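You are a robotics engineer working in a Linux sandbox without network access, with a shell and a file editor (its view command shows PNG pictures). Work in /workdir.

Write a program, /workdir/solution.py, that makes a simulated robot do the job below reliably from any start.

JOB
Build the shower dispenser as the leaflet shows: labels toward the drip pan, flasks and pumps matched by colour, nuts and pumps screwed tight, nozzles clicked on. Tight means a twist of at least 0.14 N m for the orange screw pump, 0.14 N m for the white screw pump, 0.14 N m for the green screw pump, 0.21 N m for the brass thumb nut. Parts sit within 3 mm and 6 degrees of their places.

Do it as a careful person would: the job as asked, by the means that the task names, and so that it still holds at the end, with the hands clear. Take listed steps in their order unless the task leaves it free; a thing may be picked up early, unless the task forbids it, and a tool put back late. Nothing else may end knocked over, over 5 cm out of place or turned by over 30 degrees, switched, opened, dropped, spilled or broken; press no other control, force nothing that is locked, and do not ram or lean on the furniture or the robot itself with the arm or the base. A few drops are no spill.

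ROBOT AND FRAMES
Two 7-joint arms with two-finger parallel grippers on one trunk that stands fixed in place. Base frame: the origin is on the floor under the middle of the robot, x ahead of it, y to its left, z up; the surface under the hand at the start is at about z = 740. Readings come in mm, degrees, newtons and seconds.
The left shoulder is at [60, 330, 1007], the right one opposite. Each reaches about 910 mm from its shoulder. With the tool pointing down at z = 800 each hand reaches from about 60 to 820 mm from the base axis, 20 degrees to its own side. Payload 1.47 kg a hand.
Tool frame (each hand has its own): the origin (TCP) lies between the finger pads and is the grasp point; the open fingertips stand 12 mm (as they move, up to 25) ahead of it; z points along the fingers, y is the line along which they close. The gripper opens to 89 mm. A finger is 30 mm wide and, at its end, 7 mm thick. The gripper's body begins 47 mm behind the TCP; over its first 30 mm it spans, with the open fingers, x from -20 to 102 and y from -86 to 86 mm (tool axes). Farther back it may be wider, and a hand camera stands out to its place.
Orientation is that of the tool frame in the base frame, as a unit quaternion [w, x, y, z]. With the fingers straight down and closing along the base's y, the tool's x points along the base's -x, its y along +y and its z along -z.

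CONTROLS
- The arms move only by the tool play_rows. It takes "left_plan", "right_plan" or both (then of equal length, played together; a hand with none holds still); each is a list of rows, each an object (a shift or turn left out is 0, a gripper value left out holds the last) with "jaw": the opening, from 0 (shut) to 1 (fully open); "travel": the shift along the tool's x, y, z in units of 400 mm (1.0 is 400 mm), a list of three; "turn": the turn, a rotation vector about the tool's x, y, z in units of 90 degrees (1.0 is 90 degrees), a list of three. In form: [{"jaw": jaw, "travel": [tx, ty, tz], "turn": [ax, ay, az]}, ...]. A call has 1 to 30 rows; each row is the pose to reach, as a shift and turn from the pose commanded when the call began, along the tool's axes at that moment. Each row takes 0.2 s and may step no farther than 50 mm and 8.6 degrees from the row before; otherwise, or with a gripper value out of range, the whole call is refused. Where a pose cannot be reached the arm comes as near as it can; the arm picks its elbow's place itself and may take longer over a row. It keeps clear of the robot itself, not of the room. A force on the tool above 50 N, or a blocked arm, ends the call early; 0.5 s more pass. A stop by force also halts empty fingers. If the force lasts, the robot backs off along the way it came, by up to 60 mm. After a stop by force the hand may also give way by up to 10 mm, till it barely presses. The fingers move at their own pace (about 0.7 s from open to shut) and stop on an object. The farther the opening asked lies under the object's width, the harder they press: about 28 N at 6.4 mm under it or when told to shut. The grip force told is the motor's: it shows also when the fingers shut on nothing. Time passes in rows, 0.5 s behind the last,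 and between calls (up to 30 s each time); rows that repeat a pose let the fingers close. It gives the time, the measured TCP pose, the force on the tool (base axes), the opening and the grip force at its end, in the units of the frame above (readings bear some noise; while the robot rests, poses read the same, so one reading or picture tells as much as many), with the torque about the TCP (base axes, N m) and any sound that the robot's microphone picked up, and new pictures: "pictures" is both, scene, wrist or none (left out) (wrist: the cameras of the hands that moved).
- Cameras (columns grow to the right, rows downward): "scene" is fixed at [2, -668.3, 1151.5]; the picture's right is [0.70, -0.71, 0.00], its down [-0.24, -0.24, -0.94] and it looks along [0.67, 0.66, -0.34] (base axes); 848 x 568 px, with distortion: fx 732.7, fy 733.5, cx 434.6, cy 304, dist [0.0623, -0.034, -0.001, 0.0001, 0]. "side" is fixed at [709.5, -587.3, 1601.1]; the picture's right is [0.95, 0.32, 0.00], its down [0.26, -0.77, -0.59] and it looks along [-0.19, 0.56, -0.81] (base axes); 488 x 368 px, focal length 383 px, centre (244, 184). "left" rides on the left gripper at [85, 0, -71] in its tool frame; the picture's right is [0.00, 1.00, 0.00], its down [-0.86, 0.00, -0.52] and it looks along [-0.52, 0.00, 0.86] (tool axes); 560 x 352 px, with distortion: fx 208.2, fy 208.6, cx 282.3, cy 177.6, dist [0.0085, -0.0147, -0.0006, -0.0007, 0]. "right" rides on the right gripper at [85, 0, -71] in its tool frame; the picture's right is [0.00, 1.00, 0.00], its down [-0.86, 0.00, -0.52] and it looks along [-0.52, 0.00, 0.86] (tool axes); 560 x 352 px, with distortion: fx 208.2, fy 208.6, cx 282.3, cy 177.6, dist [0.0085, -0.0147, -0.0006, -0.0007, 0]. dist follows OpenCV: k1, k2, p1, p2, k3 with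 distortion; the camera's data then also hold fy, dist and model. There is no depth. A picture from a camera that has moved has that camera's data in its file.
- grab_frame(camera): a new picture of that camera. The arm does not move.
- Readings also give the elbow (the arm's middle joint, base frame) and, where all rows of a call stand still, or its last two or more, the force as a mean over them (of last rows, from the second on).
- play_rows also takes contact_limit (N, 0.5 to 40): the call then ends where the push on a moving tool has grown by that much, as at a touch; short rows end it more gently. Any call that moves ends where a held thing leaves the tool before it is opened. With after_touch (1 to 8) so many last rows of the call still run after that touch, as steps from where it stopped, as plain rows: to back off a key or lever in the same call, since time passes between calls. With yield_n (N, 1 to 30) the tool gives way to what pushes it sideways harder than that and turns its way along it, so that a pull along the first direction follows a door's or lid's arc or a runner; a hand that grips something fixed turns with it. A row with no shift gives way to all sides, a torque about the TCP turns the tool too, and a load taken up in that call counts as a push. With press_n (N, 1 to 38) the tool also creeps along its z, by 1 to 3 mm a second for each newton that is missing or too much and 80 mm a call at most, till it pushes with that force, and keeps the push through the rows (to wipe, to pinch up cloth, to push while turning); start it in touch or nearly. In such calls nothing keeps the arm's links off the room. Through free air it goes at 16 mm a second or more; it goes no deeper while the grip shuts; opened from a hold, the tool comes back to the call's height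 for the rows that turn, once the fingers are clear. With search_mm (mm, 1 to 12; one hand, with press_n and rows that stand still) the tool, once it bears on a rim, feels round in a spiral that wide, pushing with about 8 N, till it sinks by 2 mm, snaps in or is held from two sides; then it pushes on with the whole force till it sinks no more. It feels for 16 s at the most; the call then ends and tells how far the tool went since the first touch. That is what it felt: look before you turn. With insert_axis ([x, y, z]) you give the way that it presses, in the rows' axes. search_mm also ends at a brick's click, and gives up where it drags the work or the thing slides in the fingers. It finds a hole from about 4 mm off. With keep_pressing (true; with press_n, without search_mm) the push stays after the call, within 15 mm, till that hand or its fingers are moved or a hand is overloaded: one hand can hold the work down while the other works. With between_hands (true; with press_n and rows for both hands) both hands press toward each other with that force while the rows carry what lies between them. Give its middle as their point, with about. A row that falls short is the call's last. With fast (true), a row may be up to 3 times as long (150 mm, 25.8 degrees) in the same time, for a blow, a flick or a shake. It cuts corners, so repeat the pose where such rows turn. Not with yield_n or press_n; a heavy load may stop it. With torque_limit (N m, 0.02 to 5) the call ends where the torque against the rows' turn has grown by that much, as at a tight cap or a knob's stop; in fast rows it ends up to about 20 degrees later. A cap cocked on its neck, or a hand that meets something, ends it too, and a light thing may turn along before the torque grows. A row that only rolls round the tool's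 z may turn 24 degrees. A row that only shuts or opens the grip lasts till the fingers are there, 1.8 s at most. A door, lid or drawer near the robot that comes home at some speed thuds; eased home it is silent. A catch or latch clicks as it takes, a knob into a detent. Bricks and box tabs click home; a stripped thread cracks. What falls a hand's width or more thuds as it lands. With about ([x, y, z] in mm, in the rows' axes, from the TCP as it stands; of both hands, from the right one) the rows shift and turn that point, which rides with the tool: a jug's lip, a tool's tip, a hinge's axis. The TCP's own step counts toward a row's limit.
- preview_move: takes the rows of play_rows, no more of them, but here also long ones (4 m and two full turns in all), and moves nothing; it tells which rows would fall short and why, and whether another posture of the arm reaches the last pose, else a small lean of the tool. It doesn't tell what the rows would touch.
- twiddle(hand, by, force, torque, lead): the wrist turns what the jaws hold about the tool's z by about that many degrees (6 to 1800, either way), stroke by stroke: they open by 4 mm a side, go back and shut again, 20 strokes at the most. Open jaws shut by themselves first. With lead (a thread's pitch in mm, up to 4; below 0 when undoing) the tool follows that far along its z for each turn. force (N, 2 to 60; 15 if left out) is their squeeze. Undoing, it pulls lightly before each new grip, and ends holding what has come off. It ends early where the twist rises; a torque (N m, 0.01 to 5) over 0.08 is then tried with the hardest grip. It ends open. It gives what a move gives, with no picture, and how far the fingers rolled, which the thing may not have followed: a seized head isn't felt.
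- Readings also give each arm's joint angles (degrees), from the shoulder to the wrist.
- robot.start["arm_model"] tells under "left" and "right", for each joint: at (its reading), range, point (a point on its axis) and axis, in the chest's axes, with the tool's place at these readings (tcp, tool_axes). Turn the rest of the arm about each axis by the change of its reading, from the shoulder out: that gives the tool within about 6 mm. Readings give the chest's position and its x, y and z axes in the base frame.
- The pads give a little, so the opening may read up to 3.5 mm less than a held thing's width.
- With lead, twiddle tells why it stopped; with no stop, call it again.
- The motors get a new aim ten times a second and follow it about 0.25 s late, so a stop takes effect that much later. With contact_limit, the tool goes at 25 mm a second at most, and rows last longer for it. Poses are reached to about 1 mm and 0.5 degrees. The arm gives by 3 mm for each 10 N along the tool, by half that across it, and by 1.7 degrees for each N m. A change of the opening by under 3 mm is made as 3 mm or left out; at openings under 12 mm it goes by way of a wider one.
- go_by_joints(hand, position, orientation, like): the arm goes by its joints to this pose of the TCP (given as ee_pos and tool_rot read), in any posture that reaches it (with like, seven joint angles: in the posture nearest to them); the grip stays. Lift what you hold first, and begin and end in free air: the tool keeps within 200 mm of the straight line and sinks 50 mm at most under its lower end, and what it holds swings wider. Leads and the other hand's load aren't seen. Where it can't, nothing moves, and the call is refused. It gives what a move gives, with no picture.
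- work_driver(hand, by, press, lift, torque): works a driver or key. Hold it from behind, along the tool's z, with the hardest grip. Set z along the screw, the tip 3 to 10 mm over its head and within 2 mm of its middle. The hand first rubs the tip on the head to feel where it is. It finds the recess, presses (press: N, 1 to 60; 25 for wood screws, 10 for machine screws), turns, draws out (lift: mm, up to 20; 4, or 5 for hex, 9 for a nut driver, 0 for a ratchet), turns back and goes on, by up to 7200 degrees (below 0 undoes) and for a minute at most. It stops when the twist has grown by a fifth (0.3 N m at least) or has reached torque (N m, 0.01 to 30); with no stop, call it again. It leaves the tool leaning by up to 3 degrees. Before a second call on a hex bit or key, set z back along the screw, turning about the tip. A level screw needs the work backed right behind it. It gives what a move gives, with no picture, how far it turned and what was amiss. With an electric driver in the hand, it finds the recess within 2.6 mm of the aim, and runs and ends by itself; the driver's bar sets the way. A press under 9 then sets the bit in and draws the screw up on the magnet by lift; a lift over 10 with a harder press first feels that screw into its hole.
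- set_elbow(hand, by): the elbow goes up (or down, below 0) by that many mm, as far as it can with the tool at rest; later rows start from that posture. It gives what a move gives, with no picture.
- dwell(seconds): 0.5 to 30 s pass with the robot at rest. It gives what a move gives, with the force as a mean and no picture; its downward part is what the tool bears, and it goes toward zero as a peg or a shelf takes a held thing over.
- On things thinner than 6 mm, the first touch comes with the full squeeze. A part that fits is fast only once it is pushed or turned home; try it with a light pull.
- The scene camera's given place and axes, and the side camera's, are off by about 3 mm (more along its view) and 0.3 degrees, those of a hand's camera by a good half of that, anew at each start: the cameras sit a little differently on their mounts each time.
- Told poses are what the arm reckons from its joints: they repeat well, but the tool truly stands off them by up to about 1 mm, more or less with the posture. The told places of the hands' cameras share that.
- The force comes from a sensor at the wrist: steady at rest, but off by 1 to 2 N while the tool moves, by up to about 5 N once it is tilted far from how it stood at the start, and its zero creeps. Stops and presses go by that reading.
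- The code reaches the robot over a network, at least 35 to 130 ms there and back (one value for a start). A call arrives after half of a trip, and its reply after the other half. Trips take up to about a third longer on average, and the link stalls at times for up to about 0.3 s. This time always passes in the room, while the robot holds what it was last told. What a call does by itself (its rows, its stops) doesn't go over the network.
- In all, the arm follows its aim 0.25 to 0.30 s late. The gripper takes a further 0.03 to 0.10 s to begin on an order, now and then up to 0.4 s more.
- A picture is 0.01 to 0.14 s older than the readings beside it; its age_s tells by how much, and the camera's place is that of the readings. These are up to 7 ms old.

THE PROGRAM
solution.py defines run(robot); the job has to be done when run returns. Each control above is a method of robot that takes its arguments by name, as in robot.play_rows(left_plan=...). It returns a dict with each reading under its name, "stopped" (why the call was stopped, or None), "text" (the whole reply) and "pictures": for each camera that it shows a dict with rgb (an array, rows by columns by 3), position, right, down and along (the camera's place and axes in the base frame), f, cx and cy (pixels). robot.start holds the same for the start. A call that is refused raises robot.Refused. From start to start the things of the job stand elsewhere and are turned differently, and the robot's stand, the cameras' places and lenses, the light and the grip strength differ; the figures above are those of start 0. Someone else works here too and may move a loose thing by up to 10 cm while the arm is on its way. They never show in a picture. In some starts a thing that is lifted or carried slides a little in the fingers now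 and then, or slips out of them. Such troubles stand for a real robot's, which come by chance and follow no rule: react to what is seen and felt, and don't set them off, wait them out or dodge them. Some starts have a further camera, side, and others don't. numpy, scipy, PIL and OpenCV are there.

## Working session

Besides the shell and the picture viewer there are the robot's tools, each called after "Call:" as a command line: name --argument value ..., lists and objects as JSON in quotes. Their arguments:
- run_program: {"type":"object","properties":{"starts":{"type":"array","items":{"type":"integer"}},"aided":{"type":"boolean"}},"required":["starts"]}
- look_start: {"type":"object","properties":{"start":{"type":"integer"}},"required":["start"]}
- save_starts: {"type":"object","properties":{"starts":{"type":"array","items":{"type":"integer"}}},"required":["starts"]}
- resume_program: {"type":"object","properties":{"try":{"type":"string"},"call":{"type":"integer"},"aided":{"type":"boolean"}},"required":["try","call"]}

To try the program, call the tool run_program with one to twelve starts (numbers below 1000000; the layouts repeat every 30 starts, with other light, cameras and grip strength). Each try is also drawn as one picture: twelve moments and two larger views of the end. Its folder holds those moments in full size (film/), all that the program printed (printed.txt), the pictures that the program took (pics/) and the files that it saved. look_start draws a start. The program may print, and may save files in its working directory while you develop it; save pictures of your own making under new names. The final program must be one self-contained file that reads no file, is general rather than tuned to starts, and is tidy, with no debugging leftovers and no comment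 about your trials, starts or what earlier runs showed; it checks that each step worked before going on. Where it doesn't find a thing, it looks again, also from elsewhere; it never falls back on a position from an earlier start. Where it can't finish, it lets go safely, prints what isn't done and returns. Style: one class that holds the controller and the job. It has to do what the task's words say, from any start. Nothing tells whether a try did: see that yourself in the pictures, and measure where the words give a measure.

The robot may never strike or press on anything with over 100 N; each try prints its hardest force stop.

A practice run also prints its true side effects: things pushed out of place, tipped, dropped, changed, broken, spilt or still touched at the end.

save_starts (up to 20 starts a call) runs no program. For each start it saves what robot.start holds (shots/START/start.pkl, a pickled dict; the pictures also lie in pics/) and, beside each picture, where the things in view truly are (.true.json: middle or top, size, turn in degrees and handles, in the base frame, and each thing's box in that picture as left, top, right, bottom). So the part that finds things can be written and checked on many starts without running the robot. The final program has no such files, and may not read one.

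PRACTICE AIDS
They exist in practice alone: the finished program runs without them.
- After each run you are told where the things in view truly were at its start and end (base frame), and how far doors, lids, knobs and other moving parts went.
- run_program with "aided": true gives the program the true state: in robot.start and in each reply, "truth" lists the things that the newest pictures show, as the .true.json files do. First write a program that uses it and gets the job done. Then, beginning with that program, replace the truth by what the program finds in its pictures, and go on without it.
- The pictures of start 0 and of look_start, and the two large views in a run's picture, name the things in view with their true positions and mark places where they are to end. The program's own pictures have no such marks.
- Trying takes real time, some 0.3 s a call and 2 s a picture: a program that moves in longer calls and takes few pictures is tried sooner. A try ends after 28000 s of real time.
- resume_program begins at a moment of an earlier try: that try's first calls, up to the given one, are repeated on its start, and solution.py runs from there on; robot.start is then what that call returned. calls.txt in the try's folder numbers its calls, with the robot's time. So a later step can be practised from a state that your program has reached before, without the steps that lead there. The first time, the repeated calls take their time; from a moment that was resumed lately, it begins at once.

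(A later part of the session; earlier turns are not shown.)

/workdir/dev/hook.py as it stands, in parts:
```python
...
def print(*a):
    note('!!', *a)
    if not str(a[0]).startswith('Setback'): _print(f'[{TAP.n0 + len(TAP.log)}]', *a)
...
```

Call:
run_program --starts '[103,104,105,106,107,108,109,110,111,112,113,114]'

```text
start 103: the program ran to its end; ended at 1661 s after 606 calls; force stops 0; side effects: none; picture: runs/045_start103/film.png
truly, at the start (base frame, mm): dispenser base middle [582.0, -35.0, 809.0], turned -77.0 degrees; square shampoo flask middle [554.0, 411.0, 803.0], turned -69.0 degrees; square conditioner flask middle [636.0, 166.0, 803.0], turned -110.0 degrees; square body wash flask middle [701.0, 299.0, 803.0], turned -109.0 degrees; yoke plate middle [715.0, 0.0, 759.0], turned -90.0 degrees; post sleeve middle [525.0, 216.0, 793.0], turned -116.0 degrees; post sleeve middle [574.0, 212.0, 793.0], turned -56.0 degrees; blue drip pan middle [427.0, 265.0, 750.0], turned -86.0 degrees; drip grid middle [452.0, 71.0, 755.0], turned -89.0 degrees; orange screw pump middle [670.0, -300.0, 803.0], turned -90.0 degrees; black nozzle middle [583.0, -243.0, 749.0], turned -103.0 degrees; white screw pump middle [670.0, -360.0, 803.0], turned -90.0 degrees; black nozzle middle [441.0, -307.0, 749.0], turned -54.0 degrees; green screw pump middle [670.0, -240.0, 803.0], turned -90.0 degrees; black nozzle middle [440.0, -387.0, 749.0], turned -117.0 degrees; brass thumb nut middle [421.0, -129.0, 750.0], turned -77.0 degrees
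truly, at the end (base frame, mm): dispenser base middle [582.0, -35.0, 809.0], turned -77.0 degrees; square shampoo flask middle [596.0, 39.0, 815.0], turned -77.0 degrees; square conditioner flask middle [610.0, -28.0, 815.0], turned -77.0 degrees; square body wash flask middle [625.0, -94.0, 815.0], turned -77.0 degrees; yoke plate middle [611.0, -28.0, 861.0], turned -77.0 degrees; post sleeve middle [583.0, 91.0, 805.0], turned -29.0 degrees; post sleeve middle [637.0, -147.0, 805.0], turned -13.0 degrees; blue drip pan middle [549.0, -42.0, 762.0], turned -77.0 degrees; drip grid middle [549.0, -41.0, 771.0], turned -77.0 degrees; orange screw pump middle [596.0, 39.0, 848.0], turned -62.0 degrees; black nozzle middle [596.0, -31.0, 900.0], turned -78.0 degrees; white screw pump middle [610.0, -28.0, 848.0], turned -48.0 degrees; black nozzle middle [611.0, -97.0, 900.0], turned -78.0 degrees; green screw pump middle [625.0, -94.0, 848.0], turned -78.0 degrees; black nozzle middle [582.0, 35.0, 900.0], turned -77.0 degrees; brass thumb nut middle [584.0, 91.0, 874.0], turned -89.0 degrees
The dispenser is built.

start 104: the program ran to its end; ended at 2855 s after 1148 calls; force stops 1, the hardest at 50 N; side effects: none; picture: runs/045_start104/film.png
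truly, at the start (base frame, mm): dispenser base middle [540.0, -33.0, 809.0], turned -89.0 degrees; square shampoo flask middle [568.0, 383.0, 803.0], turned -94.0 degrees; square conditioner flask middle [700.0, 211.0, 803.0], turned -103.0 degrees; square body wash flask middle [590.0, 176.0, 803.0], turned -84.0 degrees; yoke plate middle [715.0, 0.0, 759.0], turned -90.0 degrees; post sleeve middle [558.0, 233.0, 793.0], turned -66.0 degrees; post sleeve middle [604.0, 290.0, 793.0], turned -64.0 degrees; blue drip pan middle [467.0, 251.0, 750.0], turned -83.0 degrees; drip grid middle [424.0, -73.0, 755.0], turned -99.0 degrees; orange screw pump middle [670.0, -300.0, 803.0], turned -90.0 degrees; black nozzle middle [563.0, -246.0, 749.0], turned -129.0 degrees; white screw pump middle [670.0, -360.0, 803.0], turned -90.0 degrees; black nozzle middle [571.0, -301.0, 749.0], turned -82.0 degrees; green screw pump middle [670.0, -240.0, 803.0], turned -90.0 degrees; black nozzle middle [491.0, -395.0, 749.0], turned -101.0 degrees; brass thumb nut middle [464.0, -232.0, 750.0], turned -85.0 degrees
truly, at the end (base frame, mm): dispenser base middle [540.0, -33.0, 809.0], turned -89.0 degrees; square shampoo flask middle [568.0, 36.0, 815.0], turned -89.0 degrees; square conditioner flask middle [570.0, -32.0, 815.0], turned -89.0 degrees; square body wash flask middle [571.0, -101.0, 815.0], turned -89.0 degrees; yoke plate middle [570.0, -33.0, 861.0], turned -89.0 degrees; post sleeve middle [572.0, -155.0, 805.0], turned -18.0 degrees; post sleeve middle [567.0, 90.0, 805.0], turned -17.0 degrees; blue drip pan middle [507.0, -33.0, 762.0], turned -89.0 degrees; drip grid middle [508.0, -34.0, 771.0], turned -88.0 degrees; orange screw pump middle [568.0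, 36.0, 848.0], turned -74.0 degrees; black nozzle middle [554.0, 35.0, 900.0], turned -87.0 degrees; white screw pump middle [570.0, -32.0, 848.0], turned -44.0 degrees; black nozzle middle [557.0, -101.0, 900.0], turned -90.0 degrees; green screw pump middle [571.0, -101.0, 848.0], turned -74.0 degrees; black nozzle middle [555.0, -32.0, 900.0], turned -89.0 degrees; brass thumb nut middle [572.0, -155.0, 874.0], turned 57.0 degrees
Setback: the yoke slipped out of the fingers.
Setback: the nut slipped out of the fingers.
Setback: the right hand did not get where it should.
Setback: the right hand did not get where it should.
Setback: the right hand did not get where it should.
Setback: the right hand did not get where it should.
Setback: the right hand did not get where it should.
The dispenser is built.

start 105: the program ran to its end; ended at 1656 s after 616 calls; force stops 0; side effects: none; picture: runs/045_start105/film.png
truly, at the start (base frame, mm): dispenser base middle [538.0, -32.0, 809.0], turned -88.0 degrees; square shampoo flask middle [760.0, 272.0, 803.0], turned -112.0 degrees; square conditioner flask middle [666.0, 232.0, 803.0], turned -94.0 degrees; square body wash flask middle [776.0, 192.0, 803.0], turned -97.0 degrees; yoke plate middle [715.0, 0.0, 759.0], turned -90.0 degrees; post sleeve middle [563.0, 175.0, 793.0], turned -122.0 degrees; post sleeve middle [527.0, 329.0, 793.0], turned -125.0 degrees; blue drip pan middle [457.0, 245.0, 750.0], turned -101.0 degrees; drip grid middle [418.0, 6.0, 755.0], turned -100.0 degrees; orange screw pump middle [670.0, -300.0, 803.0], turned -90.0 degrees; black nozzle middle [571.0, -243.0, 749.0], turned -133.0 degrees; white screw pump middle [670.0, -360.0, 803.0], turned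 -90.0 degrees; black nozzle middle [555.0, -298.0, 749.0], turned -95.0 degrees; green screw pump middle [670.0, -240.0, 803.0], turned -90.0 degrees; black nozzle middle [463.0, -363.0, 749.0], turned -53.0 degrees; brass thumb nut middle [418.0, -215.0, 750.0], turned -79.0 degrees
truly, at the end (base frame, mm): dispenser base middle [538.0, -32.0, 809.0], turned -88.0 degrees; square shampoo flask middle [566.0, 37.0, 815.0], turned -88.0 degrees; square conditioner flask middle [568.0, -31.0, 815.0], turned -88.0 degrees; square body wash flask middle [570.0, -99.0, 815.0], turned -88.0 degrees; yoke plate middle [567.0, -32.0, 861.0], turned -88.0 degrees; post sleeve middle [564.0, 91.0, 805.0], turned -60.0 degrees; post sleeve middle [571.0, -153.0, 805.0], turned -93.0 degrees; blue drip pan middle [505.0, -33.0, 762.0], turned -89.0 degrees; drip grid middle [505.0, -33.0, 771.0], turned -89.0 degrees; orange screw pump middle [566.0, 37.0, 848.0], turned -73.0 degrees; black nozzle middle [551.0, 37.0, 900.0], turned -89.0 degrees; white screw pump middle [568.0, -31.0, 848.0], turned -43.0 degrees; black nozzle middle [555.0, -99.0, 900.0], turned -89.0 degrees; green screw pump middle [570.0, -99.0, 848.0], turned -73.0 degrees; black nozzle middle [553.0, -31.0, 900.0], turned -88.0 degrees; brass thumb nut middle [563.0, 91.0, 874.0], turned -56.0 degrees
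The dispenser is built.

start 106: the program ran to its end; ended at 1755 s after 645 calls; force stops 0; side effects: none; picture: runs/045_start106/film.png
truly, at the start (base frame, mm): dispenser base middle [594.0, 22.0, 809.0], turned -88.0 degrees; square shampoo flask middle [571.0, 365.0, 803.0], turned -55.0 degrees; square conditioner flask middle [673.0, 233.0, 803.0], turned -101.0 degrees; square body wash flask middle [759.0, 286.0, 803.0], turned -76.0 degrees; yoke plate middle [715.0, 0.0, 759.0], turned -90.0 degrees; post sleeve middle [598.0, 203.0, 793.0], turned -84.0 degrees; post sleeve middle [551.0, 304.0, 793.0], turned -116.0 degrees; blue drip pan middle [444.0, 225.0, 750.0], turned -68.0 degrees; drip grid middle [460.0, -101.0, 755.0], turned -86.0 degrees; orange screw pump middle [670.0, -300.0, 803.0], turned -90.0 degrees; black nozzle middle [548.0, -258.0, 749.0], turned -92.0 degrees; white screw pump middle [670.0, -360.0, 803.0], turned -90.0 degrees; black nozzle middle [415.0, -269.0, 749.0], turned -97.0 degrees; green screw pump middle [670.0, -240.0, 803.0], turned -90.0 degrees; black nozzle middle [546.0, -369.0, 749.0], turned -106.0 degrees; brass thumb nut middle [456.0, -221.0, 750.0], turned -92.0 degrees
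truly, at the end (base frame, mm): dispenser base middle [593.0, 22.0, 809.0], turned -88.0 degrees; square shampoo flask middle [620.0, 91.0, 815.0], turned -88.0 degrees; square conditioner flask middle [623.0, 24.0, 815.0], turned -88.0 degrees; square body wash flask middle [625.0, -44.0, 815.0], turned -88.0 degrees; yoke plate middle [623.0, 23.0, 861.0], turned -88.0 degrees; post sleeve middle [628.0, -98.0, 805.0], turned -40.0 degrees; post sleeve middle [618.0, 145.0, 805.0], turned -69.0 degrees; blue drip pan middle [561.0, 21.0, 762.0], turned -88.0 degrees; drip grid middle [562.0, 21.0, 771.0], turned -88.0 degrees; orange screw pump middle [620.0, 91.0, 848.0], turned -42.0 degrees; black nozzle middle [609.0, 23.0, 900.0], turned -87.0 degrees; white screw pump middle [623.0, 24.0, 848.0], turned -42.0 degrees; black nozzle middle [606.0, 90.0, 900.0], turned -88.0 degrees; green screw pump middle [625.0, -44.0, 848.0], turned -73.0 degrees; black nozzle middle [611.0, -44.0, 900.0], turned -89.0 degrees; brass thumb nut middle [618.0, 145.0, 874.0], turned -85.0 degrees
The dispenser is built.

start 107: the program ran to its end; ended at 1937 s after 692 calls; force stops 0; side effects: none; picture: runs/045_start107/film.png
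truly, at the start (base frame, mm): dispenser base middle [609.0, -27.0, 809.0], turned -92.0 degrees; square shampoo flask middle [743.0, 345.0, 803.0], turned -84.0 degrees; square conditioner flask middle [753.0, 208.0, 803.0], turned -104.0 degrees; square body wash flask middle [628.0, 247.0, 803.0], turned -125.0 degrees; yoke plate middle [715.0, 0.0, 759.0], turned -90.0 degrees; post sleeve middle [559.0, 183.0, 793.0], turned -103.0 degrees; post sleeve middle [569.0, 330.0, 793.0], turned -109.0 degrees; blue drip pan middle [473.0, 297.0, 750.0], turned -77.0 degrees; drip grid middle [420.0, 28.0, 755.0], turned -99.0 degrees; orange screw pump middle [670.0, -300.0, 803.0], turned -90.0 degrees; black nozzle middle [578.0, -228.0, 749.0], turned -117.0 degrees; white screw pump middle [670.0, -360.0, 803.0], turned -90.0 degrees; black nozzle middle [449.0, -299.0, 749.0], turned -91.0 degrees; green screw pump middle [670.0, -240.0, 803.0], turned -90.0 degrees; black nozzle middle [496.0, -387.0, 749.0], turned -117.0 degrees; brass thumb nut middle [490.0, -121.0, 750.0], turned -125.0 degrees
truly, at the end (base frame, mm): dispenser base middle [609.0, -27.0, 809.0], turned -92.0 degrees; square shampoo flask middle [641.0, 39.0, 815.0], turned -92.0 degrees; square conditioner flask middle [638.0, -28.0, 815.0], turned -92.0 degrees; square body wash flask middle [635.0, -95.0, 815.0], turned -92.0 degrees; yoke plate middle [638.0, -27.0, 861.0], turned -92.0 degrees; post sleeve middle [643.0, 94.0, 805.0], turned -46.0 degrees; post sleeve middle [633.0, -150.0, 805.0], turned -52.0 degrees; blue drip pan middle [576.0, -26.0, 762.0], turned -92.0 degrees; drip grid middle [577.0, -27.0, 771.0], turned -92.0 degrees; orange screw pump middle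 [641.0, 39.0, 848.0], turned -46.0 degrees; black nozzle middle [626.0, 40.0, 900.0], turned -92.0 degrees; white screw pump middle [638.0, -28.0, 848.0], turned -47.0 degrees; black nozzle middle [621.0, -95.0, 900.0], turned -92.0 degrees; green screw pump middle [635.0, -95.0, 848.0], turned -76.0 degrees; black nozzle middle [624.0, -27.0, 900.0], turned -92.0 degrees; brass thumb nut middle [642.0, 94.0, 874.0], turned -107.0 degrees
Setback: the grid is not where it was.
The dispenser is built.

start 108: the program ran to its end; ended at 1784 s after 704 calls; force stops 1, the hardest at 50 N; side effects: none; picture: runs/045_start108/film.png
truly, at the start (base frame, mm): dispenser base middle [565.0, -20.0, 809.0], turned -76.0 degrees; square shampoo flask middle [617.0, 440.0, 803.0], turned -91.0 degrees; square conditioner flask middle [654.0, 222.0, 803.0], turned -70.0 degrees; square body wash flask middle [576.0, 360.0, 803.0], turned -94.0 degrees; yoke plate middle [715.0, 0.0, 759.0], turned -90.0 degrees; post sleeve middle [535.0, 177.0, 793.0], turned -102.0 degrees; post sleeve middle [585.0, 280.0, 793.0], turned -85.0 degrees; blue drip pan middle [495.0, 310.0, 750.0], turned -95.0 degrees; drip grid middle [428.0, 73.0, 755.0], turned -88.0 degrees; orange screw pump middle [670.0, -300.0, 803.0], turned -90.0 degrees; black nozzle middle [532.0, -236.0, 749.0], turned -108.0 degrees; white screw pump middle [670.0, -360.0, 803.0], turned -90.0 degrees; black nozzle middle [553.0, -304.0, 749.0], turned -86.0 degrees; green screw pump middle [670.0, -240.0, 803.0], turned -90.0 degrees; black nozzle middle [517.0, -361.0, 749.0], turned -60.0 degrees; brass thumb nut middle [458.0, -224.0, 750.0], turned -107.0 degrees
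truly, at the end (base frame, mm): dispenser base middle [564.0, -20.0, 809.0], turned -76.0 degrees; square shampoo flask middle [576.0, 54.0, 815.0], turned -76.0 degrees; square conditioner flask middle [593.0, -12.0, 815.0], turned -76.0 degrees; square body wash flask middle [609.0, -78.0, 815.0], turned -76.0 degrees; yoke plate middle [593.0, -14.0, 861.0], turned -76.0 degrees; post sleeve middle [623.0, -131.0, 805.0], turned -74.0 degrees; post sleeve middle [563.0, 106.0, 805.0], turned -27.0 degrees; blue drip pan middle [532.0, -29.0, 762.0], turned -76.0 degrees; drip grid middle [533.0, -29.0, 771.0], turned -76.0 degrees; orange screw pump middle [576.0, 54.0, 848.0], turned -61.0 degrees; black nozzle middle [563.0, 50.0, 900.0], turned -75.0 degrees; white screw pump middle [593.0, -12.0, 848.0], turned -46.0 degrees; black nozzle middle [596.0, -82.0, 900.0], turned -76.0 degrees; green screw pump middle [609.0, -78.0, 848.0], turned -76.0 degrees; black nozzle middle [579.0, -16.0, 900.0], turned -76.0 degrees; brass thumb nut middle [563.0, 105.0, 874.0], turned -87.0 degrees
Setback: the yoke does not sit in its place.
The dispenser is built.

start 109: the program ran to its end; ended at 2142 s after 845 calls; force stops 0; side effects: none; picture: runs/045_start109/film.png
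truly, at the start (base frame, mm): dispenser base middle [564.0, -39.0, 809.0], turned -102.0 degrees; square shampoo flask middle [714.0, 414.0, 803.0], turned -110.0 degrees; square conditioner flask middle [668.0, 187.0, 803.0], turned -98.0 degrees; square body wash flask middle [635.0, 356.0, 803.0], turned -116.0 degrees; yoke plate middle [715.0, 0.0, 759.0], turned -90.0 degrees; post sleeve middle [577.0, 184.0, 793.0], turned -104.0 degrees; post sleeve middle [683.0, 249.0, 793.0], turned -98.0 degrees; blue drip pan middle [492.0, 320.0, 750.0], turned -97.0 degrees; drip grid middle [411.0, -13.0, 755.0], turned -94.0 degrees; orange screw pump middle [670.0, -300.0, 803.0], turned -90.0 degrees; black nozzle middle [575.0, -255.0, 749.0], turned -105.0 degrees; white screw pump middle [670.0, -360.0, 803.0], turned -90.0 degrees; black nozzle middle [498.0, -224.0, 749.0], turned -87.0 degrees; green screw pump middle [670.0, -240.0, 803.0], turned -90.0 degrees; black nozzle middle [581.0, -309.0, 749.0], turned -81.0 degrees; brass thumb nut middle [424.0, -258.0, 750.0], turned -64.0 degrees
truly, at the end (base frame, mm): dispenser base middle [564.0, -39.0, 809.0], turned -102.0 degrees; square shampoo flask middle [607.0, 22.0, 815.0], turned -102.0 degrees; square conditioner flask middle [593.0, -44.0, 815.0], turned -102.0 degrees; square body wash flask middle [579.0, -111.0, 815.0], turned -102.0 degrees; yoke plate middle [593.0, -44.0, 861.0], turned -102.0 degrees; post sleeve middle [568.0, -164.0, 805.0], turned -86.0 degrees; post sleeve middle [618.0, 75.0, 805.0], turned -64.0 degrees; blue drip pan middle [532.0, -32.0, 762.0], turned -101.0 degrees; drip grid middle [532.0, -33.0, 771.0], turned -102.0 degrees; orange screw pump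 middle [607.0, 22.0, 848.0], turned -56.0 degrees; black nozzle middle [593.0, 25.0, 900.0], turned -102.0 degrees; white screw pump middle [593.0, -44.0, 848.0], turned -57.0 degrees; black nozzle middle [579.0, -42.0, 900.0], turned -101.0 degrees; green screw pump middle [579.0, -111.0, 848.0], turned -86.0 degrees; black nozzle middle [565.0, -108.0, 900.0], turned -102.0 degrees; brass thumb nut middle [568.0, -164.0, 874.0], turned -55.0 degrees
Setback: the white flask slipped out of the fingers.
Setback: the white flask does not stand yet.
Setback: the white flask does not stand yet.
The dispenser is built.

start 110: the program ran to its end; ended at 1648 s after 599 calls; force stops 0; side effects: none; picture: runs/045_start110/film.png
truly, at the start (base frame, mm): dispenser base middle [544.0, -9.0, 809.0], turned -91.0 degrees; square shampoo flask middle [728.0, 341.0, 803.0], turned -90.0 degrees; square conditioner flask middle [663.0, 232.0, 803.0], turned -88.0 degrees; square body wash flask middle [781.0, 224.0, 803.0], turned -102.0 degrees; yoke plate middle [715.0, 0.0, 759.0], turned -90.0 degrees; post sleeve middle [558.0, 214.0, 793.0], turned -81.0 degrees; post sleeve middle [607.0, 171.0, 793.0], turned -65.0 degrees; blue drip pan middle [483.0, 248.0, 750.0], turned -89.0 degrees; drip grid middle [425.0, 68.0, 755.0], turned -90.0 degrees; orange screw pump middle [670.0, -300.0, 803.0], turned -90.0 degrees; black nozzle middle [556.0, -223.0, 749.0], turned -101.0 degrees; white screw pump middle [670.0, -360.0, 803.0], turned -90.0 degrees; black nozzle middle [483.0, -277.0, 749.0], turned -99.0 degrees; green screw pump middle [670.0, -240.0, 803.0], turned -90.0 degrees; black nozzle middle [558.0, -286.0, 749.0],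 turned -106.0 degrees; brass thumb nut middle [487.0, -204.0, 750.0], turned -117.0 degrees
truly, at the end (base frame, mm): dispenser base middle [543.0, -9.0, 809.0], turned -91.0 degrees; square shampoo flask middle [574.0, 59.0, 815.0], turned -91.0 degrees; square conditioner flask middle [573.0, -9.0, 815.0], turned -91.0 degrees; square body wash flask middle [572.0, -78.0, 815.0], turned -91.0 degrees; yoke plate middle [573.0, -10.0, 861.0], turned -91.0 degrees; post sleeve middle [570.0, -132.0, 805.0], turned -37.0 degrees; post sleeve middle [575.0, 112.0, 805.0], turned 9.0 degrees; blue drip pan middle [511.0, -9.0, 762.0], turned -91.0 degrees; drip grid middle [511.0, -9.0, 771.0], turned -91.0 degrees; orange screw pump middle [574.0, 59.0, 848.0], turned -46.0 degrees; black nozzle middle [560.0, 59.0, 900.0], turned -90.0 degrees; white screw pump middle [573.0, -9.0, 848.0], turned -46.0 degrees; black nozzle middle [557.0, -78.0, 900.0], turned -91.0 degrees; green screw pump middle [572.0, -78.0, 848.0], turned -75.0 degrees; black nozzle middle [559.0, -9.0, 900.0], turned -90.0 degrees; brass thumb nut middle [575.0, 112.0, 874.0], turned -99.0 degrees
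The dispenser is built.

start 111: the program ran to its end; ended at 1698 s after 626 calls; force stops 0; side effects: none; picture: runs/045_start111/film.png
truly, at the start (base frame, mm): dispenser base middle [559.0, -37.0, 809.0], turned -79.0 degrees; square shampoo flask middle [589.0, 404.0, 803.0], turned -109.0 degrees; square conditioner flask middle [667.0, 234.0, 803.0], turned -81.0 degrees; square body wash flask middle [744.0, 234.0, 803.0], turned -59.0 degrees; yoke plate middle [715.0, 0.0, 759.0], turned -90.0 degrees; post sleeve middle [642.0, 158.0, 793.0], turned -107.0 degrees; post sleeve middle [536.0, 300.0, 793.0], turned -104.0 degrees; blue drip pan middle [422.0, 259.0, 750.0], turned -81.0 degrees; drip grid middle [431.0, 67.0, 755.0], turned -96.0 degrees; orange screw pump middle [670.0, -300.0, 803.0], turned -90.0 degrees; black nozzle middle [488.0, -250.0, 749.0], turned -77.0 degrees; white screw pump middle [670.0, -360.0, 803.0], turned -90.0 degrees; black nozzle middle [558.0, -322.0, 749.0], turned -99.0 degrees; green screw pump middle [670.0, -240.0, 803.0], turned -90.0 degrees; black nozzle middle [509.0, -418.0, 749.0], turned -114.0 degrees; brass thumb nut middle [413.0, -134.0, 750.0], turned -75.0 degrees
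truly, at the end (base frame, mm): dispenser base middle [559.0, -37.0, 809.0], turned -79.0 degrees; square shampoo flask middle [575.0, 36.0, 815.0], turned -79.0 degrees; square conditioner flask middle [588.0, -31.0, 815.0], turned -79.0 degrees; square body wash flask middle [601.0, -98.0, 815.0], turned -79.0 degrees; yoke plate middle [587.0, -31.0, 861.0], turned -79.0 degrees; post sleeve middle [612.0, -151.0, 805.0], turned -66.0 degrees; post sleeve middle [564.0, 89.0, 805.0], turned -48.0 degrees; blue drip pan middle [527.0, -43.0, 762.0], turned -79.0 degrees; drip grid middle [527.0, -44.0, 771.0], turned -79.0 degrees; orange screw pump middle [575.0, 36.0, 848.0], turned -64.0 degrees; black nozzle middle [561.0, 33.0, 900.0], turned -79.0 degrees; white screw pump middle [588.0, -31.0, 848.0], turned -49.0 degrees; black nozzle middle [587.0, -101.0, 900.0], turned -80.0 degrees; green screw pump middle [601.0, -98.0, 848.0], turned -79.0 degrees; black nozzle middle [574.0, -34.0, 900.0], turned -79.0 degrees; brass thumb nut middle [564.0, 88.0, 874.0], turned -58.0 degrees
The dispenser is built.

start 112: the program ran to its end; ended at 1918 s after 725 calls; force stops 0; side effects: none; picture: runs/045_start112/film.png
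truly, at the start (base frame, mm): dispenser base middle [559.0, 27.0, 809.0], turned -93.0 degrees; square shampoo flask middle [712.0, 388.0, 803.0], turned -54.0 degrees; square conditioner flask middle [679.0, 227.0, 803.0], turned -67.0 degrees; square body wash flask middle [630.0, 337.0, 803.0], turned -93.0 degrees; yoke plate middle [715.0, 0.0, 759.0], turned -90.0 degrees; post sleeve middle [495.0, 216.0, 793.0], turned -112.0 degrees; post sleeve middle [558.0, 253.0, 793.0], turned -72.0 degrees; blue drip pan middle [420.0, 235.0, 750.0], turned -94.0 degrees; drip grid middle [435.0, 2.0, 755.0], turned -81.0 degrees; orange screw pump middle [670.0, -300.0, 803.0], turned -90.0 degrees; black nozzle middle [546.0, -229.0, 749.0], turned -110.0 degrees; white screw pump middle [670.0, -360.0, 803.0], turned -90.0 degrees; black nozzle middle [579.0, -324.0, 749.0], turned -102.0 degrees; green screw pump middle [670.0, -240.0, 803.0], turned -90.0 degrees; black nozzle middle [450.0, -397.0, 749.0], turned -102.0 degrees; brass thumb nut middle [461.0, -206.0, 750.0], turned -110.0 degrees
truly, at the end (base frame, mm): dispenser base middle [559.0, 27.0, 809.0], turned -93.0 degrees; square shampoo flask middle [592.0, 93.0, 815.0], turned -93.0 degrees; square conditioner flask middle [589.0, 26.0, 815.0], turned -93.0 degrees; square body wash flask middle [585.0, -42.0, 815.0], turned -93.0 degrees; yoke plate middle [588.0, 25.0, 861.0], turned -93.0 degrees; post sleeve middle [582.0, -96.0, 805.0], turned -63.0 degrees; post sleeve middle [595.0, 147.0, 805.0], turned -31.0 degrees; blue drip pan middle [526.0, 28.0, 762.0], turned -93.0 degrees; drip grid middle [527.0, 28.0, 771.0], turned -93.0 degrees; orange screw pump middle [592.0, 93.0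, 848.0], turned -48.0 degrees; black nozzle middle [578.0, 93.0, 900.0], turned -93.0 degrees; white screw pump middle [589.0, 26.0, 848.0], turned -49.0 degrees; black nozzle middle [570.0, -41.0, 900.0], turned -95.0 degrees; green screw pump middle [585.0, -42.0, 848.0], turned -86.0 degrees; black nozzle middle [574.0, 27.0, 900.0], turned -94.0 degrees; brass thumb nut middle [595.0, 147.0, 874.0], turned -93.0 degrees
Setback: the grid slipped out of the fingers.
Setback: the nut slipped out of the fingers.
The dispenser is built.

start 113: the program ran to its end; ended at 2175 s after 813 calls; force stops 0; side effects: none; picture: runs/045_start113/film.png
truly, at the start (base frame, mm): dispenser base middle [561.0, -44.0, 809.0], turned -99.0 degrees; square shampoo flask middle [596.0, 411.0, 803.0], turned -97.0 degrees; square conditioner flask middle [536.0, 158.0, 803.0], turned -60.0 degrees; square body wash flask middle [655.0, 300.0, 803.0], turned -59.0 degrees; yoke plate middle [715.0, 0.0, 759.0], turned -90.0 degrees; post sleeve middle [463.0, 217.0, 793.0], turned -64.0 degrees; post sleeve middle [584.0, 263.0, 793.0], turned -91.0 degrees; blue drip pan middle [516.0, 312.0, 750.0], turned -90.0 degrees; drip grid middle [427.0, 47.0, 755.0], turned -100.0 degrees; orange screw pump middle [670.0, -300.0, 803.0], turned -90.0 degrees; black nozzle middle [549.0, -232.0, 749.0], turned -102.0 degrees; white screw pump middle [670.0, -360.0, 803.0], turned -90.0 degrees; black nozzle middle [567.0, -281.0, 749.0], turned -75.0 degrees; green screw pump middle [670.0, -240.0, 803.0], turned -90.0 degrees; black nozzle middle [494.0, -381.0, 749.0], turned -100.0 degrees; brass thumb nut middle [490.0, -264.0, 750.0], turned -96.0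 degrees
truly, at the end (base frame, mm): dispenser base middle [561.0, -44.0, 809.0], turned -99.0 degrees; square shampoo flask middle [601.0, 18.0, 815.0], turned -99.0 degrees; square conditioner flask middle [590.0, -49.0, 815.0], turned -99.0 degrees; square body wash flask middle [579.0, -116.0, 815.0], turned -100.0 degrees; yoke plate middle [590.0, -49.0, 861.0], turned -99.0 degrees; post sleeve middle [570.0, -170.0, 805.0], turned 154.0 degrees; post sleeve middle [610.0, 72.0, 805.0], turned -55.0 degrees; blue drip pan middle [529.0, -39.0, 762.0], turned -99.0 degrees; drip grid middle [529.0, -40.0, 771.0], turned -99.0 degrees; orange screw pump middle [601.0, 18.0, 848.0], turned -54.0 degrees; black nozzle middle [565.0, -114.0, 900.0], turned -98.0 degrees; white screw pump middle [590.0, -49.0, 848.0], turned -54.0 degrees; black nozzle middle [576.0, -46.0, 900.0], turned -100.0 degrees; green screw pump middle [579.0, -116.0, 848.0], turned -84.0 degrees; black nozzle middle [587.0, 21.0, 900.0], turned -100.0 degrees; brass thumb nut middle [570.0, -169.0, 874.0], turned -101.0 degrees
Setback: the grid is not where it was.
Setback: the sleeve slipped out of the fingers.
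Setback: the nozzle had to be moved first.
The dispenser is built.

start 114: the program ran to its end; ended at 2434 s after 1125 calls; force stops 0; side effects: disp nut0 on the floor; picture: runs/045_start114/film.png
truly, at the start (base frame, mm): dispenser base middle [565.0, -48.0, 809.0], turned -97.0 degrees; square shampoo flask middle [646.0, 437.0, 803.0], turned -76.0 degrees; square conditioner flask middle [540.0, 153.0, 803.0], turned -64.0 degrees; square body wash flask middle [710.0, 242.0, 803.0], turned -77.0 degrees; yoke plate middle [715.0, 0.0, 759.0], turned -90.0 degrees; post sleeve middle [445.0, 147.0, 793.0], turned -58.0 degrees; post sleeve middle [604.0, 337.0, 793.0], turned -120.0 degrees; blue drip pan middle [496.0, 322.0, 750.0], turned -81.0 degrees; drip grid middle [428.0, -53.0, 755.0], turned -103.0 degrees; orange screw pump middle [670.0, -300.0, 803.0], turned -90.0 degrees; black nozzle middle [580.0, -243.0, 749.0], turned -103.0 degrees; white screw pump middle [670.0, -360.0, 803.0], turned -90.0 degrees; black nozzle middle [580.0, -316.0, 749.0], turned -113.0 degrees; green screw pump middle [670.0, -240.0, 803.0], turned -90.0 degrees; black nozzle middle [431.0, -336.0, 749.0], turned -62.0 degrees; brass thumb nut middle [466.0, -237.0, 750.0], turned -99.0 degrees
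truly, at the end (base frame, mm): dispenser base middle [565.0, -48.0, 809.0], turned -97.0 degrees; square shampoo flask middle [601.0, 16.0, 816.0], turned -97.0 degrees; square conditioner flask middle [594.0, -51.0, 816.0], turned -97.0 degrees; square body wash flask middle [586.0, -119.0, 816.0], turned -97.0 degrees; yoke plate middle [594.0, -52.0, 861.0], turned -97.0 degrees; post sleeve middle [609.0, 70.0, 805.0], turned -6.0 degrees; post sleeve middle [579.0, -173.0, 805.0], turned -97.0 degrees; blue drip pan middle [533.0, -44.0, 762.0], turned -97.0 degrees; drip grid middle [533.0, -45.0, 771.0], turned -97.0 degrees; orange screw pump middle [670.0, -300.0, 803.0], turned -90.0 degrees; black nozzle middle [580.0, -243.0, 749.0], turned -103.0 degrees; white screw pump middle [670.0, -360.0, 803.0], turned -90.0 degrees; black nozzle middle [580.0, -316.0, 749.0], turned -113.0 degrees; green screw pump middle [670.0, -240.0, 803.0], turned -90.0 degrees; black nozzle middle [431.0, -336.0, 749.0], turned -62.0 degrees; brass thumb nut middle [-122.0, -264.0, 14.0], turned 137.0 degrees
Setback: the nut slipped out of the fingers.
Setback: the nut is not to be found.
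Setback: the nut is not to be found.
Setback: the nut is not to be found.
Setback: the nut is not to be found.
Setback: the nut is not to be found.
Setback: the nut is not to be found.
Setback: the nut is not to be found.
Setback: the nut is not to be found.
Setback: the nut is not to be found.
Setback: the nut is not to be found.
Setback: the nut is not to be found.
Setback: the nut is not to be found.
Setback: the nut is not to be found.
Setback: the nut is not to be found.
Setback: the nut is not to be found.
Setback: the nut is not to be found.
Setback: the nut is not to be found.
Setback: the nut is not to be found.
Setback: the nut is not to be found.
Not done: fitting the brass nut, fitting the orange pump, fitting the white pump, fitting the green pump, fitting the black nozzle, fitting the black nozzle, fitting the black nozzle
```

```bash
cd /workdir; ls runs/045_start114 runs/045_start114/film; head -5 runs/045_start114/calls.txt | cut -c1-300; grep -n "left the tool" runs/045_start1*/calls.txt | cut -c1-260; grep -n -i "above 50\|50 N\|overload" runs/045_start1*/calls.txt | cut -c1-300
```

```text
runs/045_start114:
calls.txt
film
film.png
pics
printed.txt
solution.py

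runs/045_start114/film:
00_0s.png
01_51s.png
02_135s.png
03_218s.png
04_340s.png
05_529s.png
06_896s.png
07_1111s.png
08_1370s.png
09_1684s.png
10_2076s.png
11_2434s.png
1 2.6 s play_rows
2 4.4 s play_rows
3 5.4 s play_rows
4 6.8 s play_rows
5 7.8 s play_rows
```

View /workdir/runs/045_start114/film.png

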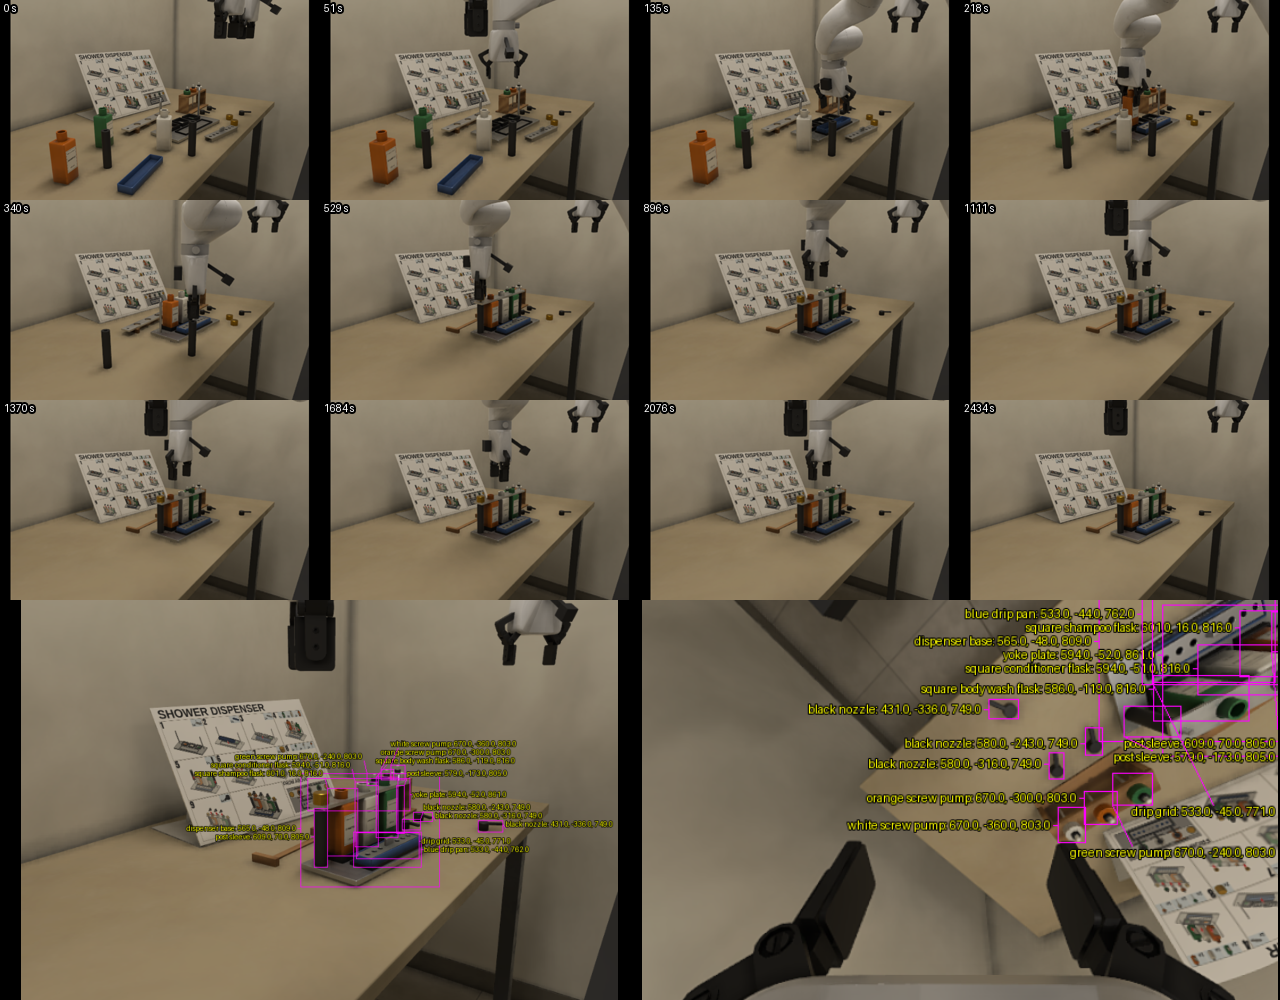

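```bash
cd /workdir; awk '{$1="";$2="";print}' runs/045_start104/calls.txt | sort | uniq -c | sort -rn | head -20 | cut -c1-250; ls runs/045_start104/pics | head -5; ls runs/045_start104/pics | wc -l; cat runs/045_start104/pics/$(ls runs/045_start104/pics | grep json | sed -n 20p) | head -50 | tr -d '\n ' | cut -c1-600
```

```text
   1020   s play_rows
     94   s preview_move
     17   s twiddle
     11   s set_elbow
      6   s go_by_joints
000_left.json
000_left.png
000_right.json
000_right.png
000_scene.json
590
{"position":[476.4,178.0,883.2],"right":[-0.9914,-0.1306,-0.0028],"down":[-0.1212,0.9107,0.3948],"along":[-0.049,0.3917,-0.9187],"f":208.2,"cx":282.3,"cy":177.6,"fy":208.6,"dist":[0.0085,-0.0147,-0.0006,-0.0007,0],"model":"radial","age_s":0.115}
```

```bash
cd /workdir; grep -n "go_by_joints\|set_elbow\|twiddle" runs/045_start104/calls.txt | awk '{printf "%s %s %s; ", $1,$2,$4}'; echo; for s in 103 105 106 107 108 109 110 111 112 113 114; do echo -n "$s: $(grep -c go_by runs/045_start$s/calls.txt)/$(grep -c set_elbow runs/045_start$s/calls.txt)  "; done; echo; python3 - <<'EOF'
import json,glob,numpy as np
M=np.array([[0,-0.8556,-0.5176,85],[1,0,0,0],[0,-0.5176,0.8556,-71],[0,0,0,1]])
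for f in sorted(glob.glob('runs/045_start104/pics/*.json')):
    if 'scene' in f or 'side' in f: continue
    j=json.load(open(f));C=np.eye(4);C[:3,:3]=np.array([j['right'],j['down'],j['along']]).T;C[:3,3]=j['position'];T=C@np.linalg.inv(M)
    n=int(f.split('/')[-1].split('_')[0])
    print(n,f.split('_')[-1][0],*np.round(T[:3,3]).astype(int),round(np.degrees(np.arccos(-T[2,2].clip(-1,1)))),end=' | ')
EOF
```

```text
16:16 30.0 set_elbow; 59:59 144.8 set_elbow; 111:111 239.8 set_elbow; 187:187 386.3 set_elbow; 332:332 725.4 twiddle; 334:334 776.8 twiddle; 336:336 828.0 twiddle; 338:338 842.6 twiddle; 340:340 856.4 twiddle; 418:418 1025.3 set_elbow; 421:421 1032.5 go_by_joints; 478:478 1163.2 set_elbow; 481:481 1170.5 go_by_joints; 538:538 1304.5 set_elbow; 541:541 1311.7 go_by_joints; 599:599 1448.7 set_elbow; 602:602 1455.9 go_by_joints; 659:659 1589.8 set_elbow; 662:662 1597.1 go_by_joints; 713:713 1713.7 set_elbow; 716:716 1725.3 go_by_joints; 807:807 1949.2 twiddle; 809:809 2000.6 twiddle; 811:811 2053.0 twiddle; 813:813 2067.5 twiddle; 815:815 2081.7 twiddle; 855:855 2199.2 twiddle; 857:857 2212.9 twiddle; 898:898 2331.8 twiddle; 900:900 2345.6 twiddle; 940:940 2454.7 twiddle; 942:942 2468.6 twiddle; 944:944 2482.4 twiddle; 1098:1098 2749.1 set_elbow; 
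103: 0/7  105: 0/4  106: 0/10  107: 0/6  108: 0/13  109: 0/12  110: 0/6  111: 0/12  112: 0/11  113: 1/14  114: 0/38  
0 l 502 99 1014 0 | 0 r 446 -227 1104 0 | 3 l 470 291 1000 0 | 6 l 620 291 1000 0 | 8 l 590 280 981 0 | 11 l 570 41 951 0 | 13 l 540 20 951 0 | 18 l 580 10 951 0 | 23 r 470 -290 999 0 | 25 r 620 -290 999 0 | 28 r 589 -280 980 0 | 31 r 570 -40 949 0 | 33 r 540 -20 950 0 | 38 r 580 -10 949 0 | 43 l 531 -53 933 0 | 46 l 546 -33 933 0 | 49 l 468 252 929 8 | 52 l 467 252 801 8 | 55 l 467 253 775 8 | 60 l 507 -30 877 8 | 65 l 507 -30 786 8 | 70 l 507 -30 832 8 | 73 l 531 -52 933 0 | 76 l 546 -32 933 0 | 80 l 424 -72 928 0 | 83 l 424 -72 810 1 | 87 l 424 -72 782 0 | 90 l 508 -33 847 0 | 96 l 508 -32 800 0 | 1002 r 570 -101 956 0 | 1004 r 570 -101 946 0 | 1016 r 570 -101 938 0 | 1019 r 532 -14 961 0 | 101 l 508 -33 845 0 | 1021 r 546 -33 962 0 | 1024 r 574 -255 950 0 | 1026 r 574 -255 798 0 | 1029 r 574 -254 767 0 | 1032 r 568 35 947 0 | 1036 r 567 39 928 0 | 1040 r 568 35 925 1 | 1043 r 568 35 924 0 | 104 l 531 -53 933 0 | 1051 r 567 35 979 1 | 1053 r 532 -14 968 0 | 1055 r 547 -34 967 0 | 1059 r 505 -399 958 0 | 1061 r 505 -399 798 0 | 1064 r 505 -399 768 0 | 1069 r 570 -34 948 0 | 1073 r 570 -29 929 0 | 1077 r 570 -33 926 0 | 107 l 546 -33 934 0 | 1080 r 569 -34 925 1 | 1084 r 571 -33 927 1 | 1087 r 571 -34 925 0 | 1091 r 571 -32 927 0 | 1094 r 571 -32 925 0 | 1098 r 570 -32 927 0 | 1101 r 569 -32 925 0 | 1105 r 569 -33 927 0 | 1108 r 568 -34 925 0 | 110 l 568 383 929 0 | 1112 r 569 -34 927 0 | 1115 r 569 -35 925 0 | 1119 r 571 -34 926 0 | 1122 r 571 -34 925 0 | 1126 r 573 -34 928 1 | 112 l 568 384 907 0 | 1130 r 572 -32 928 0 | 1134 r 571 -31 926 0 | 1137 r 570 -31 925 0 | 1141 r 568 -31 926 3 | 1145 r 569 -31 926 2 | 1148 r 567 -32 925 1 | 1152 r 567 -33 928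 0 | 1157 r 568 -31 927 1 | 1160 r 568 -31 925 1 | 116 l 568 384 836 0 | 1174 r 568 -34 976 0 | 1176 r 532 -14 967 0 | 1178 r 546 -34 968 0 | 1182 r 582 -300 958 8 | 1184 r 582 -300 800 8 | 1187 r 582 -301 769 8 | 1190 r 568 -102 949 8 | 1194 r 567 -98 930 8 | 1198 r 568 -102 927 8 | 1201 r 568 -102 926 8 | 1209 r 570 -101 976 0 | 1211 r 531 -14 967 1 | 1213 r 547 -34 967 0 | 1215 r 531 -14 962 0 | 1217 r 546 -34 962 0 | 121 l 568 36 1012 0 | 127 l 569 36 859 1 | 131 l 568 36 901 0 | 134 l 532 -52 935 0 | 137 l 546 -32 934 0 | 141 l 700 212 929 1 | 143 l 700 212 906 0 | 147 l 700 212 836 0 | 150 l 569 -32 1013 0 | 156 l 570 -32 848 0 | 160 l 570 -32 893 0 | 163 l 531 -52 934 0 | 166 l 546 -32 934 0 | 169 l 589 177 929 8 | 171 l 589 178 908 8 | 175 l 589 178 837 8 | 178 l 571 -99 1015 8 | 184 l 571 -99 849 8 | 188 l 571 -99 891 8 | 191 l 531 -53 933 0 | 194 l 547 -33 934 0 | 197 l 603 291 928 0 | 199 l 603 291 886 0 | 202 l 604 290 838 0 | 206 l 567 90 1012 0 | 211 l 567 90 850 0 | 215 l 567 90 894 0 | 219 l 531 -52 933 0 | 221 l 547 -32 933 0 | 225 l 558 235 929 15 | 227 l 559 235 890 15 | 231 l 558 234 841 15 | 235 l 571 -151 1015 15 | 241 l 572 -153 867 15 | 245 l 571 -153 908 15 | 248 l 532 -51 933 0 | 250 l 547 -32 933 0 | 253 l 716 7 928 25 | 256 l 715 9 806 25 | 259 l 715 9 781 25 | 264 l 531 -52 933 0 | 266 l 546 -32 934 0 | 269 l 520 -39 928 0 | 273 l 678 9 930 0 | 277 l 668 29 928 0 | 283 r 681 -47 927 0 | 289 r 659 -7 853 0 | 294 r 683 -53 853 0 | 300 r 670 -12 853 0 | 304 r 647 -139 928 0 | 308 r 531 -12 933 0 | 311 r 546 -32 933 0 | 313 r 666 -11 927 8 | 315 r 666 -11 786 8 | 318 r 666 -11 766 8 | 321 r 570 -36 923 8 | 327 r 570 -35 884 8 | 341 r 569 0 932 0 | 343 r 532 -14 932 0 | 345 r 546 -34 933 0 | 349 r 442 -321 927 0 | 351 r 443 -321 799 0 | 354 r 443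 -321 768 0 | 358 r 568 88 926 0 | 362 r 565 92 906 0 | 367 r 567 89 900 0 | 372 r 568 89 941 1 | 374 r 567 89 930 0 | 392 r 567 89 938 0 | 395 r 531 -13 946 0 | 397 r 546 -33 946 0 | 401 r 463 -232 933 0 | 403 r 464 -231 800 0 | 406 r 463 -231 768 0 | 412 r 382 -198 933 0 | 415 r 523 -223 932 0 | 418 r 660 -184 933 0 | 421 r 523 -238 933 0 | 427 r 462 -225 823 0 | 432 r 481 -290 824 0 | 437 r 562 -254 864 0 | 442 r 500 -221 824 0 | 448 r 508 -316 933 60 | 450 r 508 -317 801 60 | 453 r 499 -257 767 60 | 463 r 499 -257 902 60 | 476 r 357 -225 933 0 | 479 r 501 -190 933 0 | 482 r 635 -249 933 0 | 485 r 499 -204 933 0 | 490 r 464 -221 824 0 | 496 r 502 -291 824 0 | 501 r 481 -236 824 0 | 506 r 495 -220 824 0 | 511 r 507 -304 933 50 | 513 r 507 -305 810 50 | 516 r 500 -255 768 50 | 526 r 500 -254 895 50 | 538 r 452 -223 933 1 | 541 r 528 -99 932 1 | 544 r 465 -228 933 0 | 547 r 465 -371 933 0 | 553 r 461 -233 824 0 | 558 r 495 -249 824 0 | 563 r 439 -232 824 0 | 568 r 495 -269 824 0 | 574 r 508 -304 933 50 | 576 r 508 -304 811 50 | 579 r 499 -254 769 50 | 588 r 498 -254 895 50 | 600 r 467 -198 933 0 | 603 r 604 -146 932 0 | 606 r 476 -209 933 0 | 610 r 446 -365 933 0 | 615 r 461 -228 823 0 | 620 r 539 -270 824 0 | 625 r 482 -232 824 0 | 630 r 490 -269 823 0 | 636 r 509 -313 933 60 | 638 r 509 -313 802 60 | 641 r 499 -253 767 60 | 651 r 499 -253 902 60 | 663 r 455 -212 933 0 | 666 r 565 -112 933 1 | 669 r 469 -251 933 0 | 673 r 497 -282 933 0 | 678 r 463 -223 824 0 | 683 r 499 -248 824 0 | 688 r 441 -245 824 0 | 693 r 486 -267 824 1 | 698 r 509 -303 933 50 | 701 r 508 -304 810 50 | 704 r 500 -254 768 50 | 713 r 498 -254 896 50 | 725 r 450 -228 933 0 | 728 r 514 -96 933 0 | 731 r 467 -246 933 0 | 734 r 479 -372 933 0 | 739 r 464 -219 824 0 | 745 r 490 -247 824 1 | 750 r 445 -209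 824 0 | 755 r 499 -269 824 0 | 759 r 503 -273 933 30 | 761 r 503 -273 812 30 | 764 r 498 -250 771 30 | 768 r 472 211 878 56 | 781 r 434 237 931 0 | 785 r 448 233 932 0 | 788 r 516 90 932 0 | 794 l 517 360 934 0 | 799 l 494 233 820 0 | 804 l 510 206 821 0 | 809 l 430 201 820 1 | 814 l 483 260 820 0 | 820 l 480 227 933 0 | 822 l 480 226 800 0 | 825 l 480 226 769 0 | 828 l 465 225 799 0 | 838 r 534 -13 938 0 | 840 r 547 -34 938 0 | 842 r 465 225 933 1 | 844 r 465 224 799 0 | 847 r 465 225 768 0 | 851 r 571 -154 926 0 | 855 r 573 -158 906 0 | 860 r 571 -155 900 1 | 865 r 571 -155 940 0 | 867 r 572 -156 930 0 | 884 r 572 -155 938 0 | 886 r 531 -14 945 0 | 888 r 546 -33 945 0 | 891 r 671 -300 933 1 | 893 r 670 -300 895 0 | 896 r 670 -300 848 0 | 900 r 568 35 996 0 | 904 r 567 39 906 0 | 909 r 568 36 899 0 | 915 r 568 35 956 0 | 917 r 568 35 946 0 | 927 r 569 36 939 0 | 930 r 532 -13 961 0 | 932 r 547 -34 962 0 | 935 r 670 -361 949 0 | 937 r 670 -361 895 0 | 940 r 670 -361 849 0 | 944 r 569 -33 996 0 | 948 r 566 -30 906 0 | 953 r 570 -33 900 0 | 959 r 570 -33 956 0 | 961 r 569 -33 946 0 | 971 r 570 -33 939 0 | 974 r 532 -13 962 0 | 976 r 547 -33 961 0 | 979 r 669 -241 950 0 | 981 r 669 -240 895 0 | 984 r 670 -241 849 0 | 987 r 571 -101 1002 0 | 991 r 570 -97 906 0 | 996 r 571 -101 899 0 | 
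```

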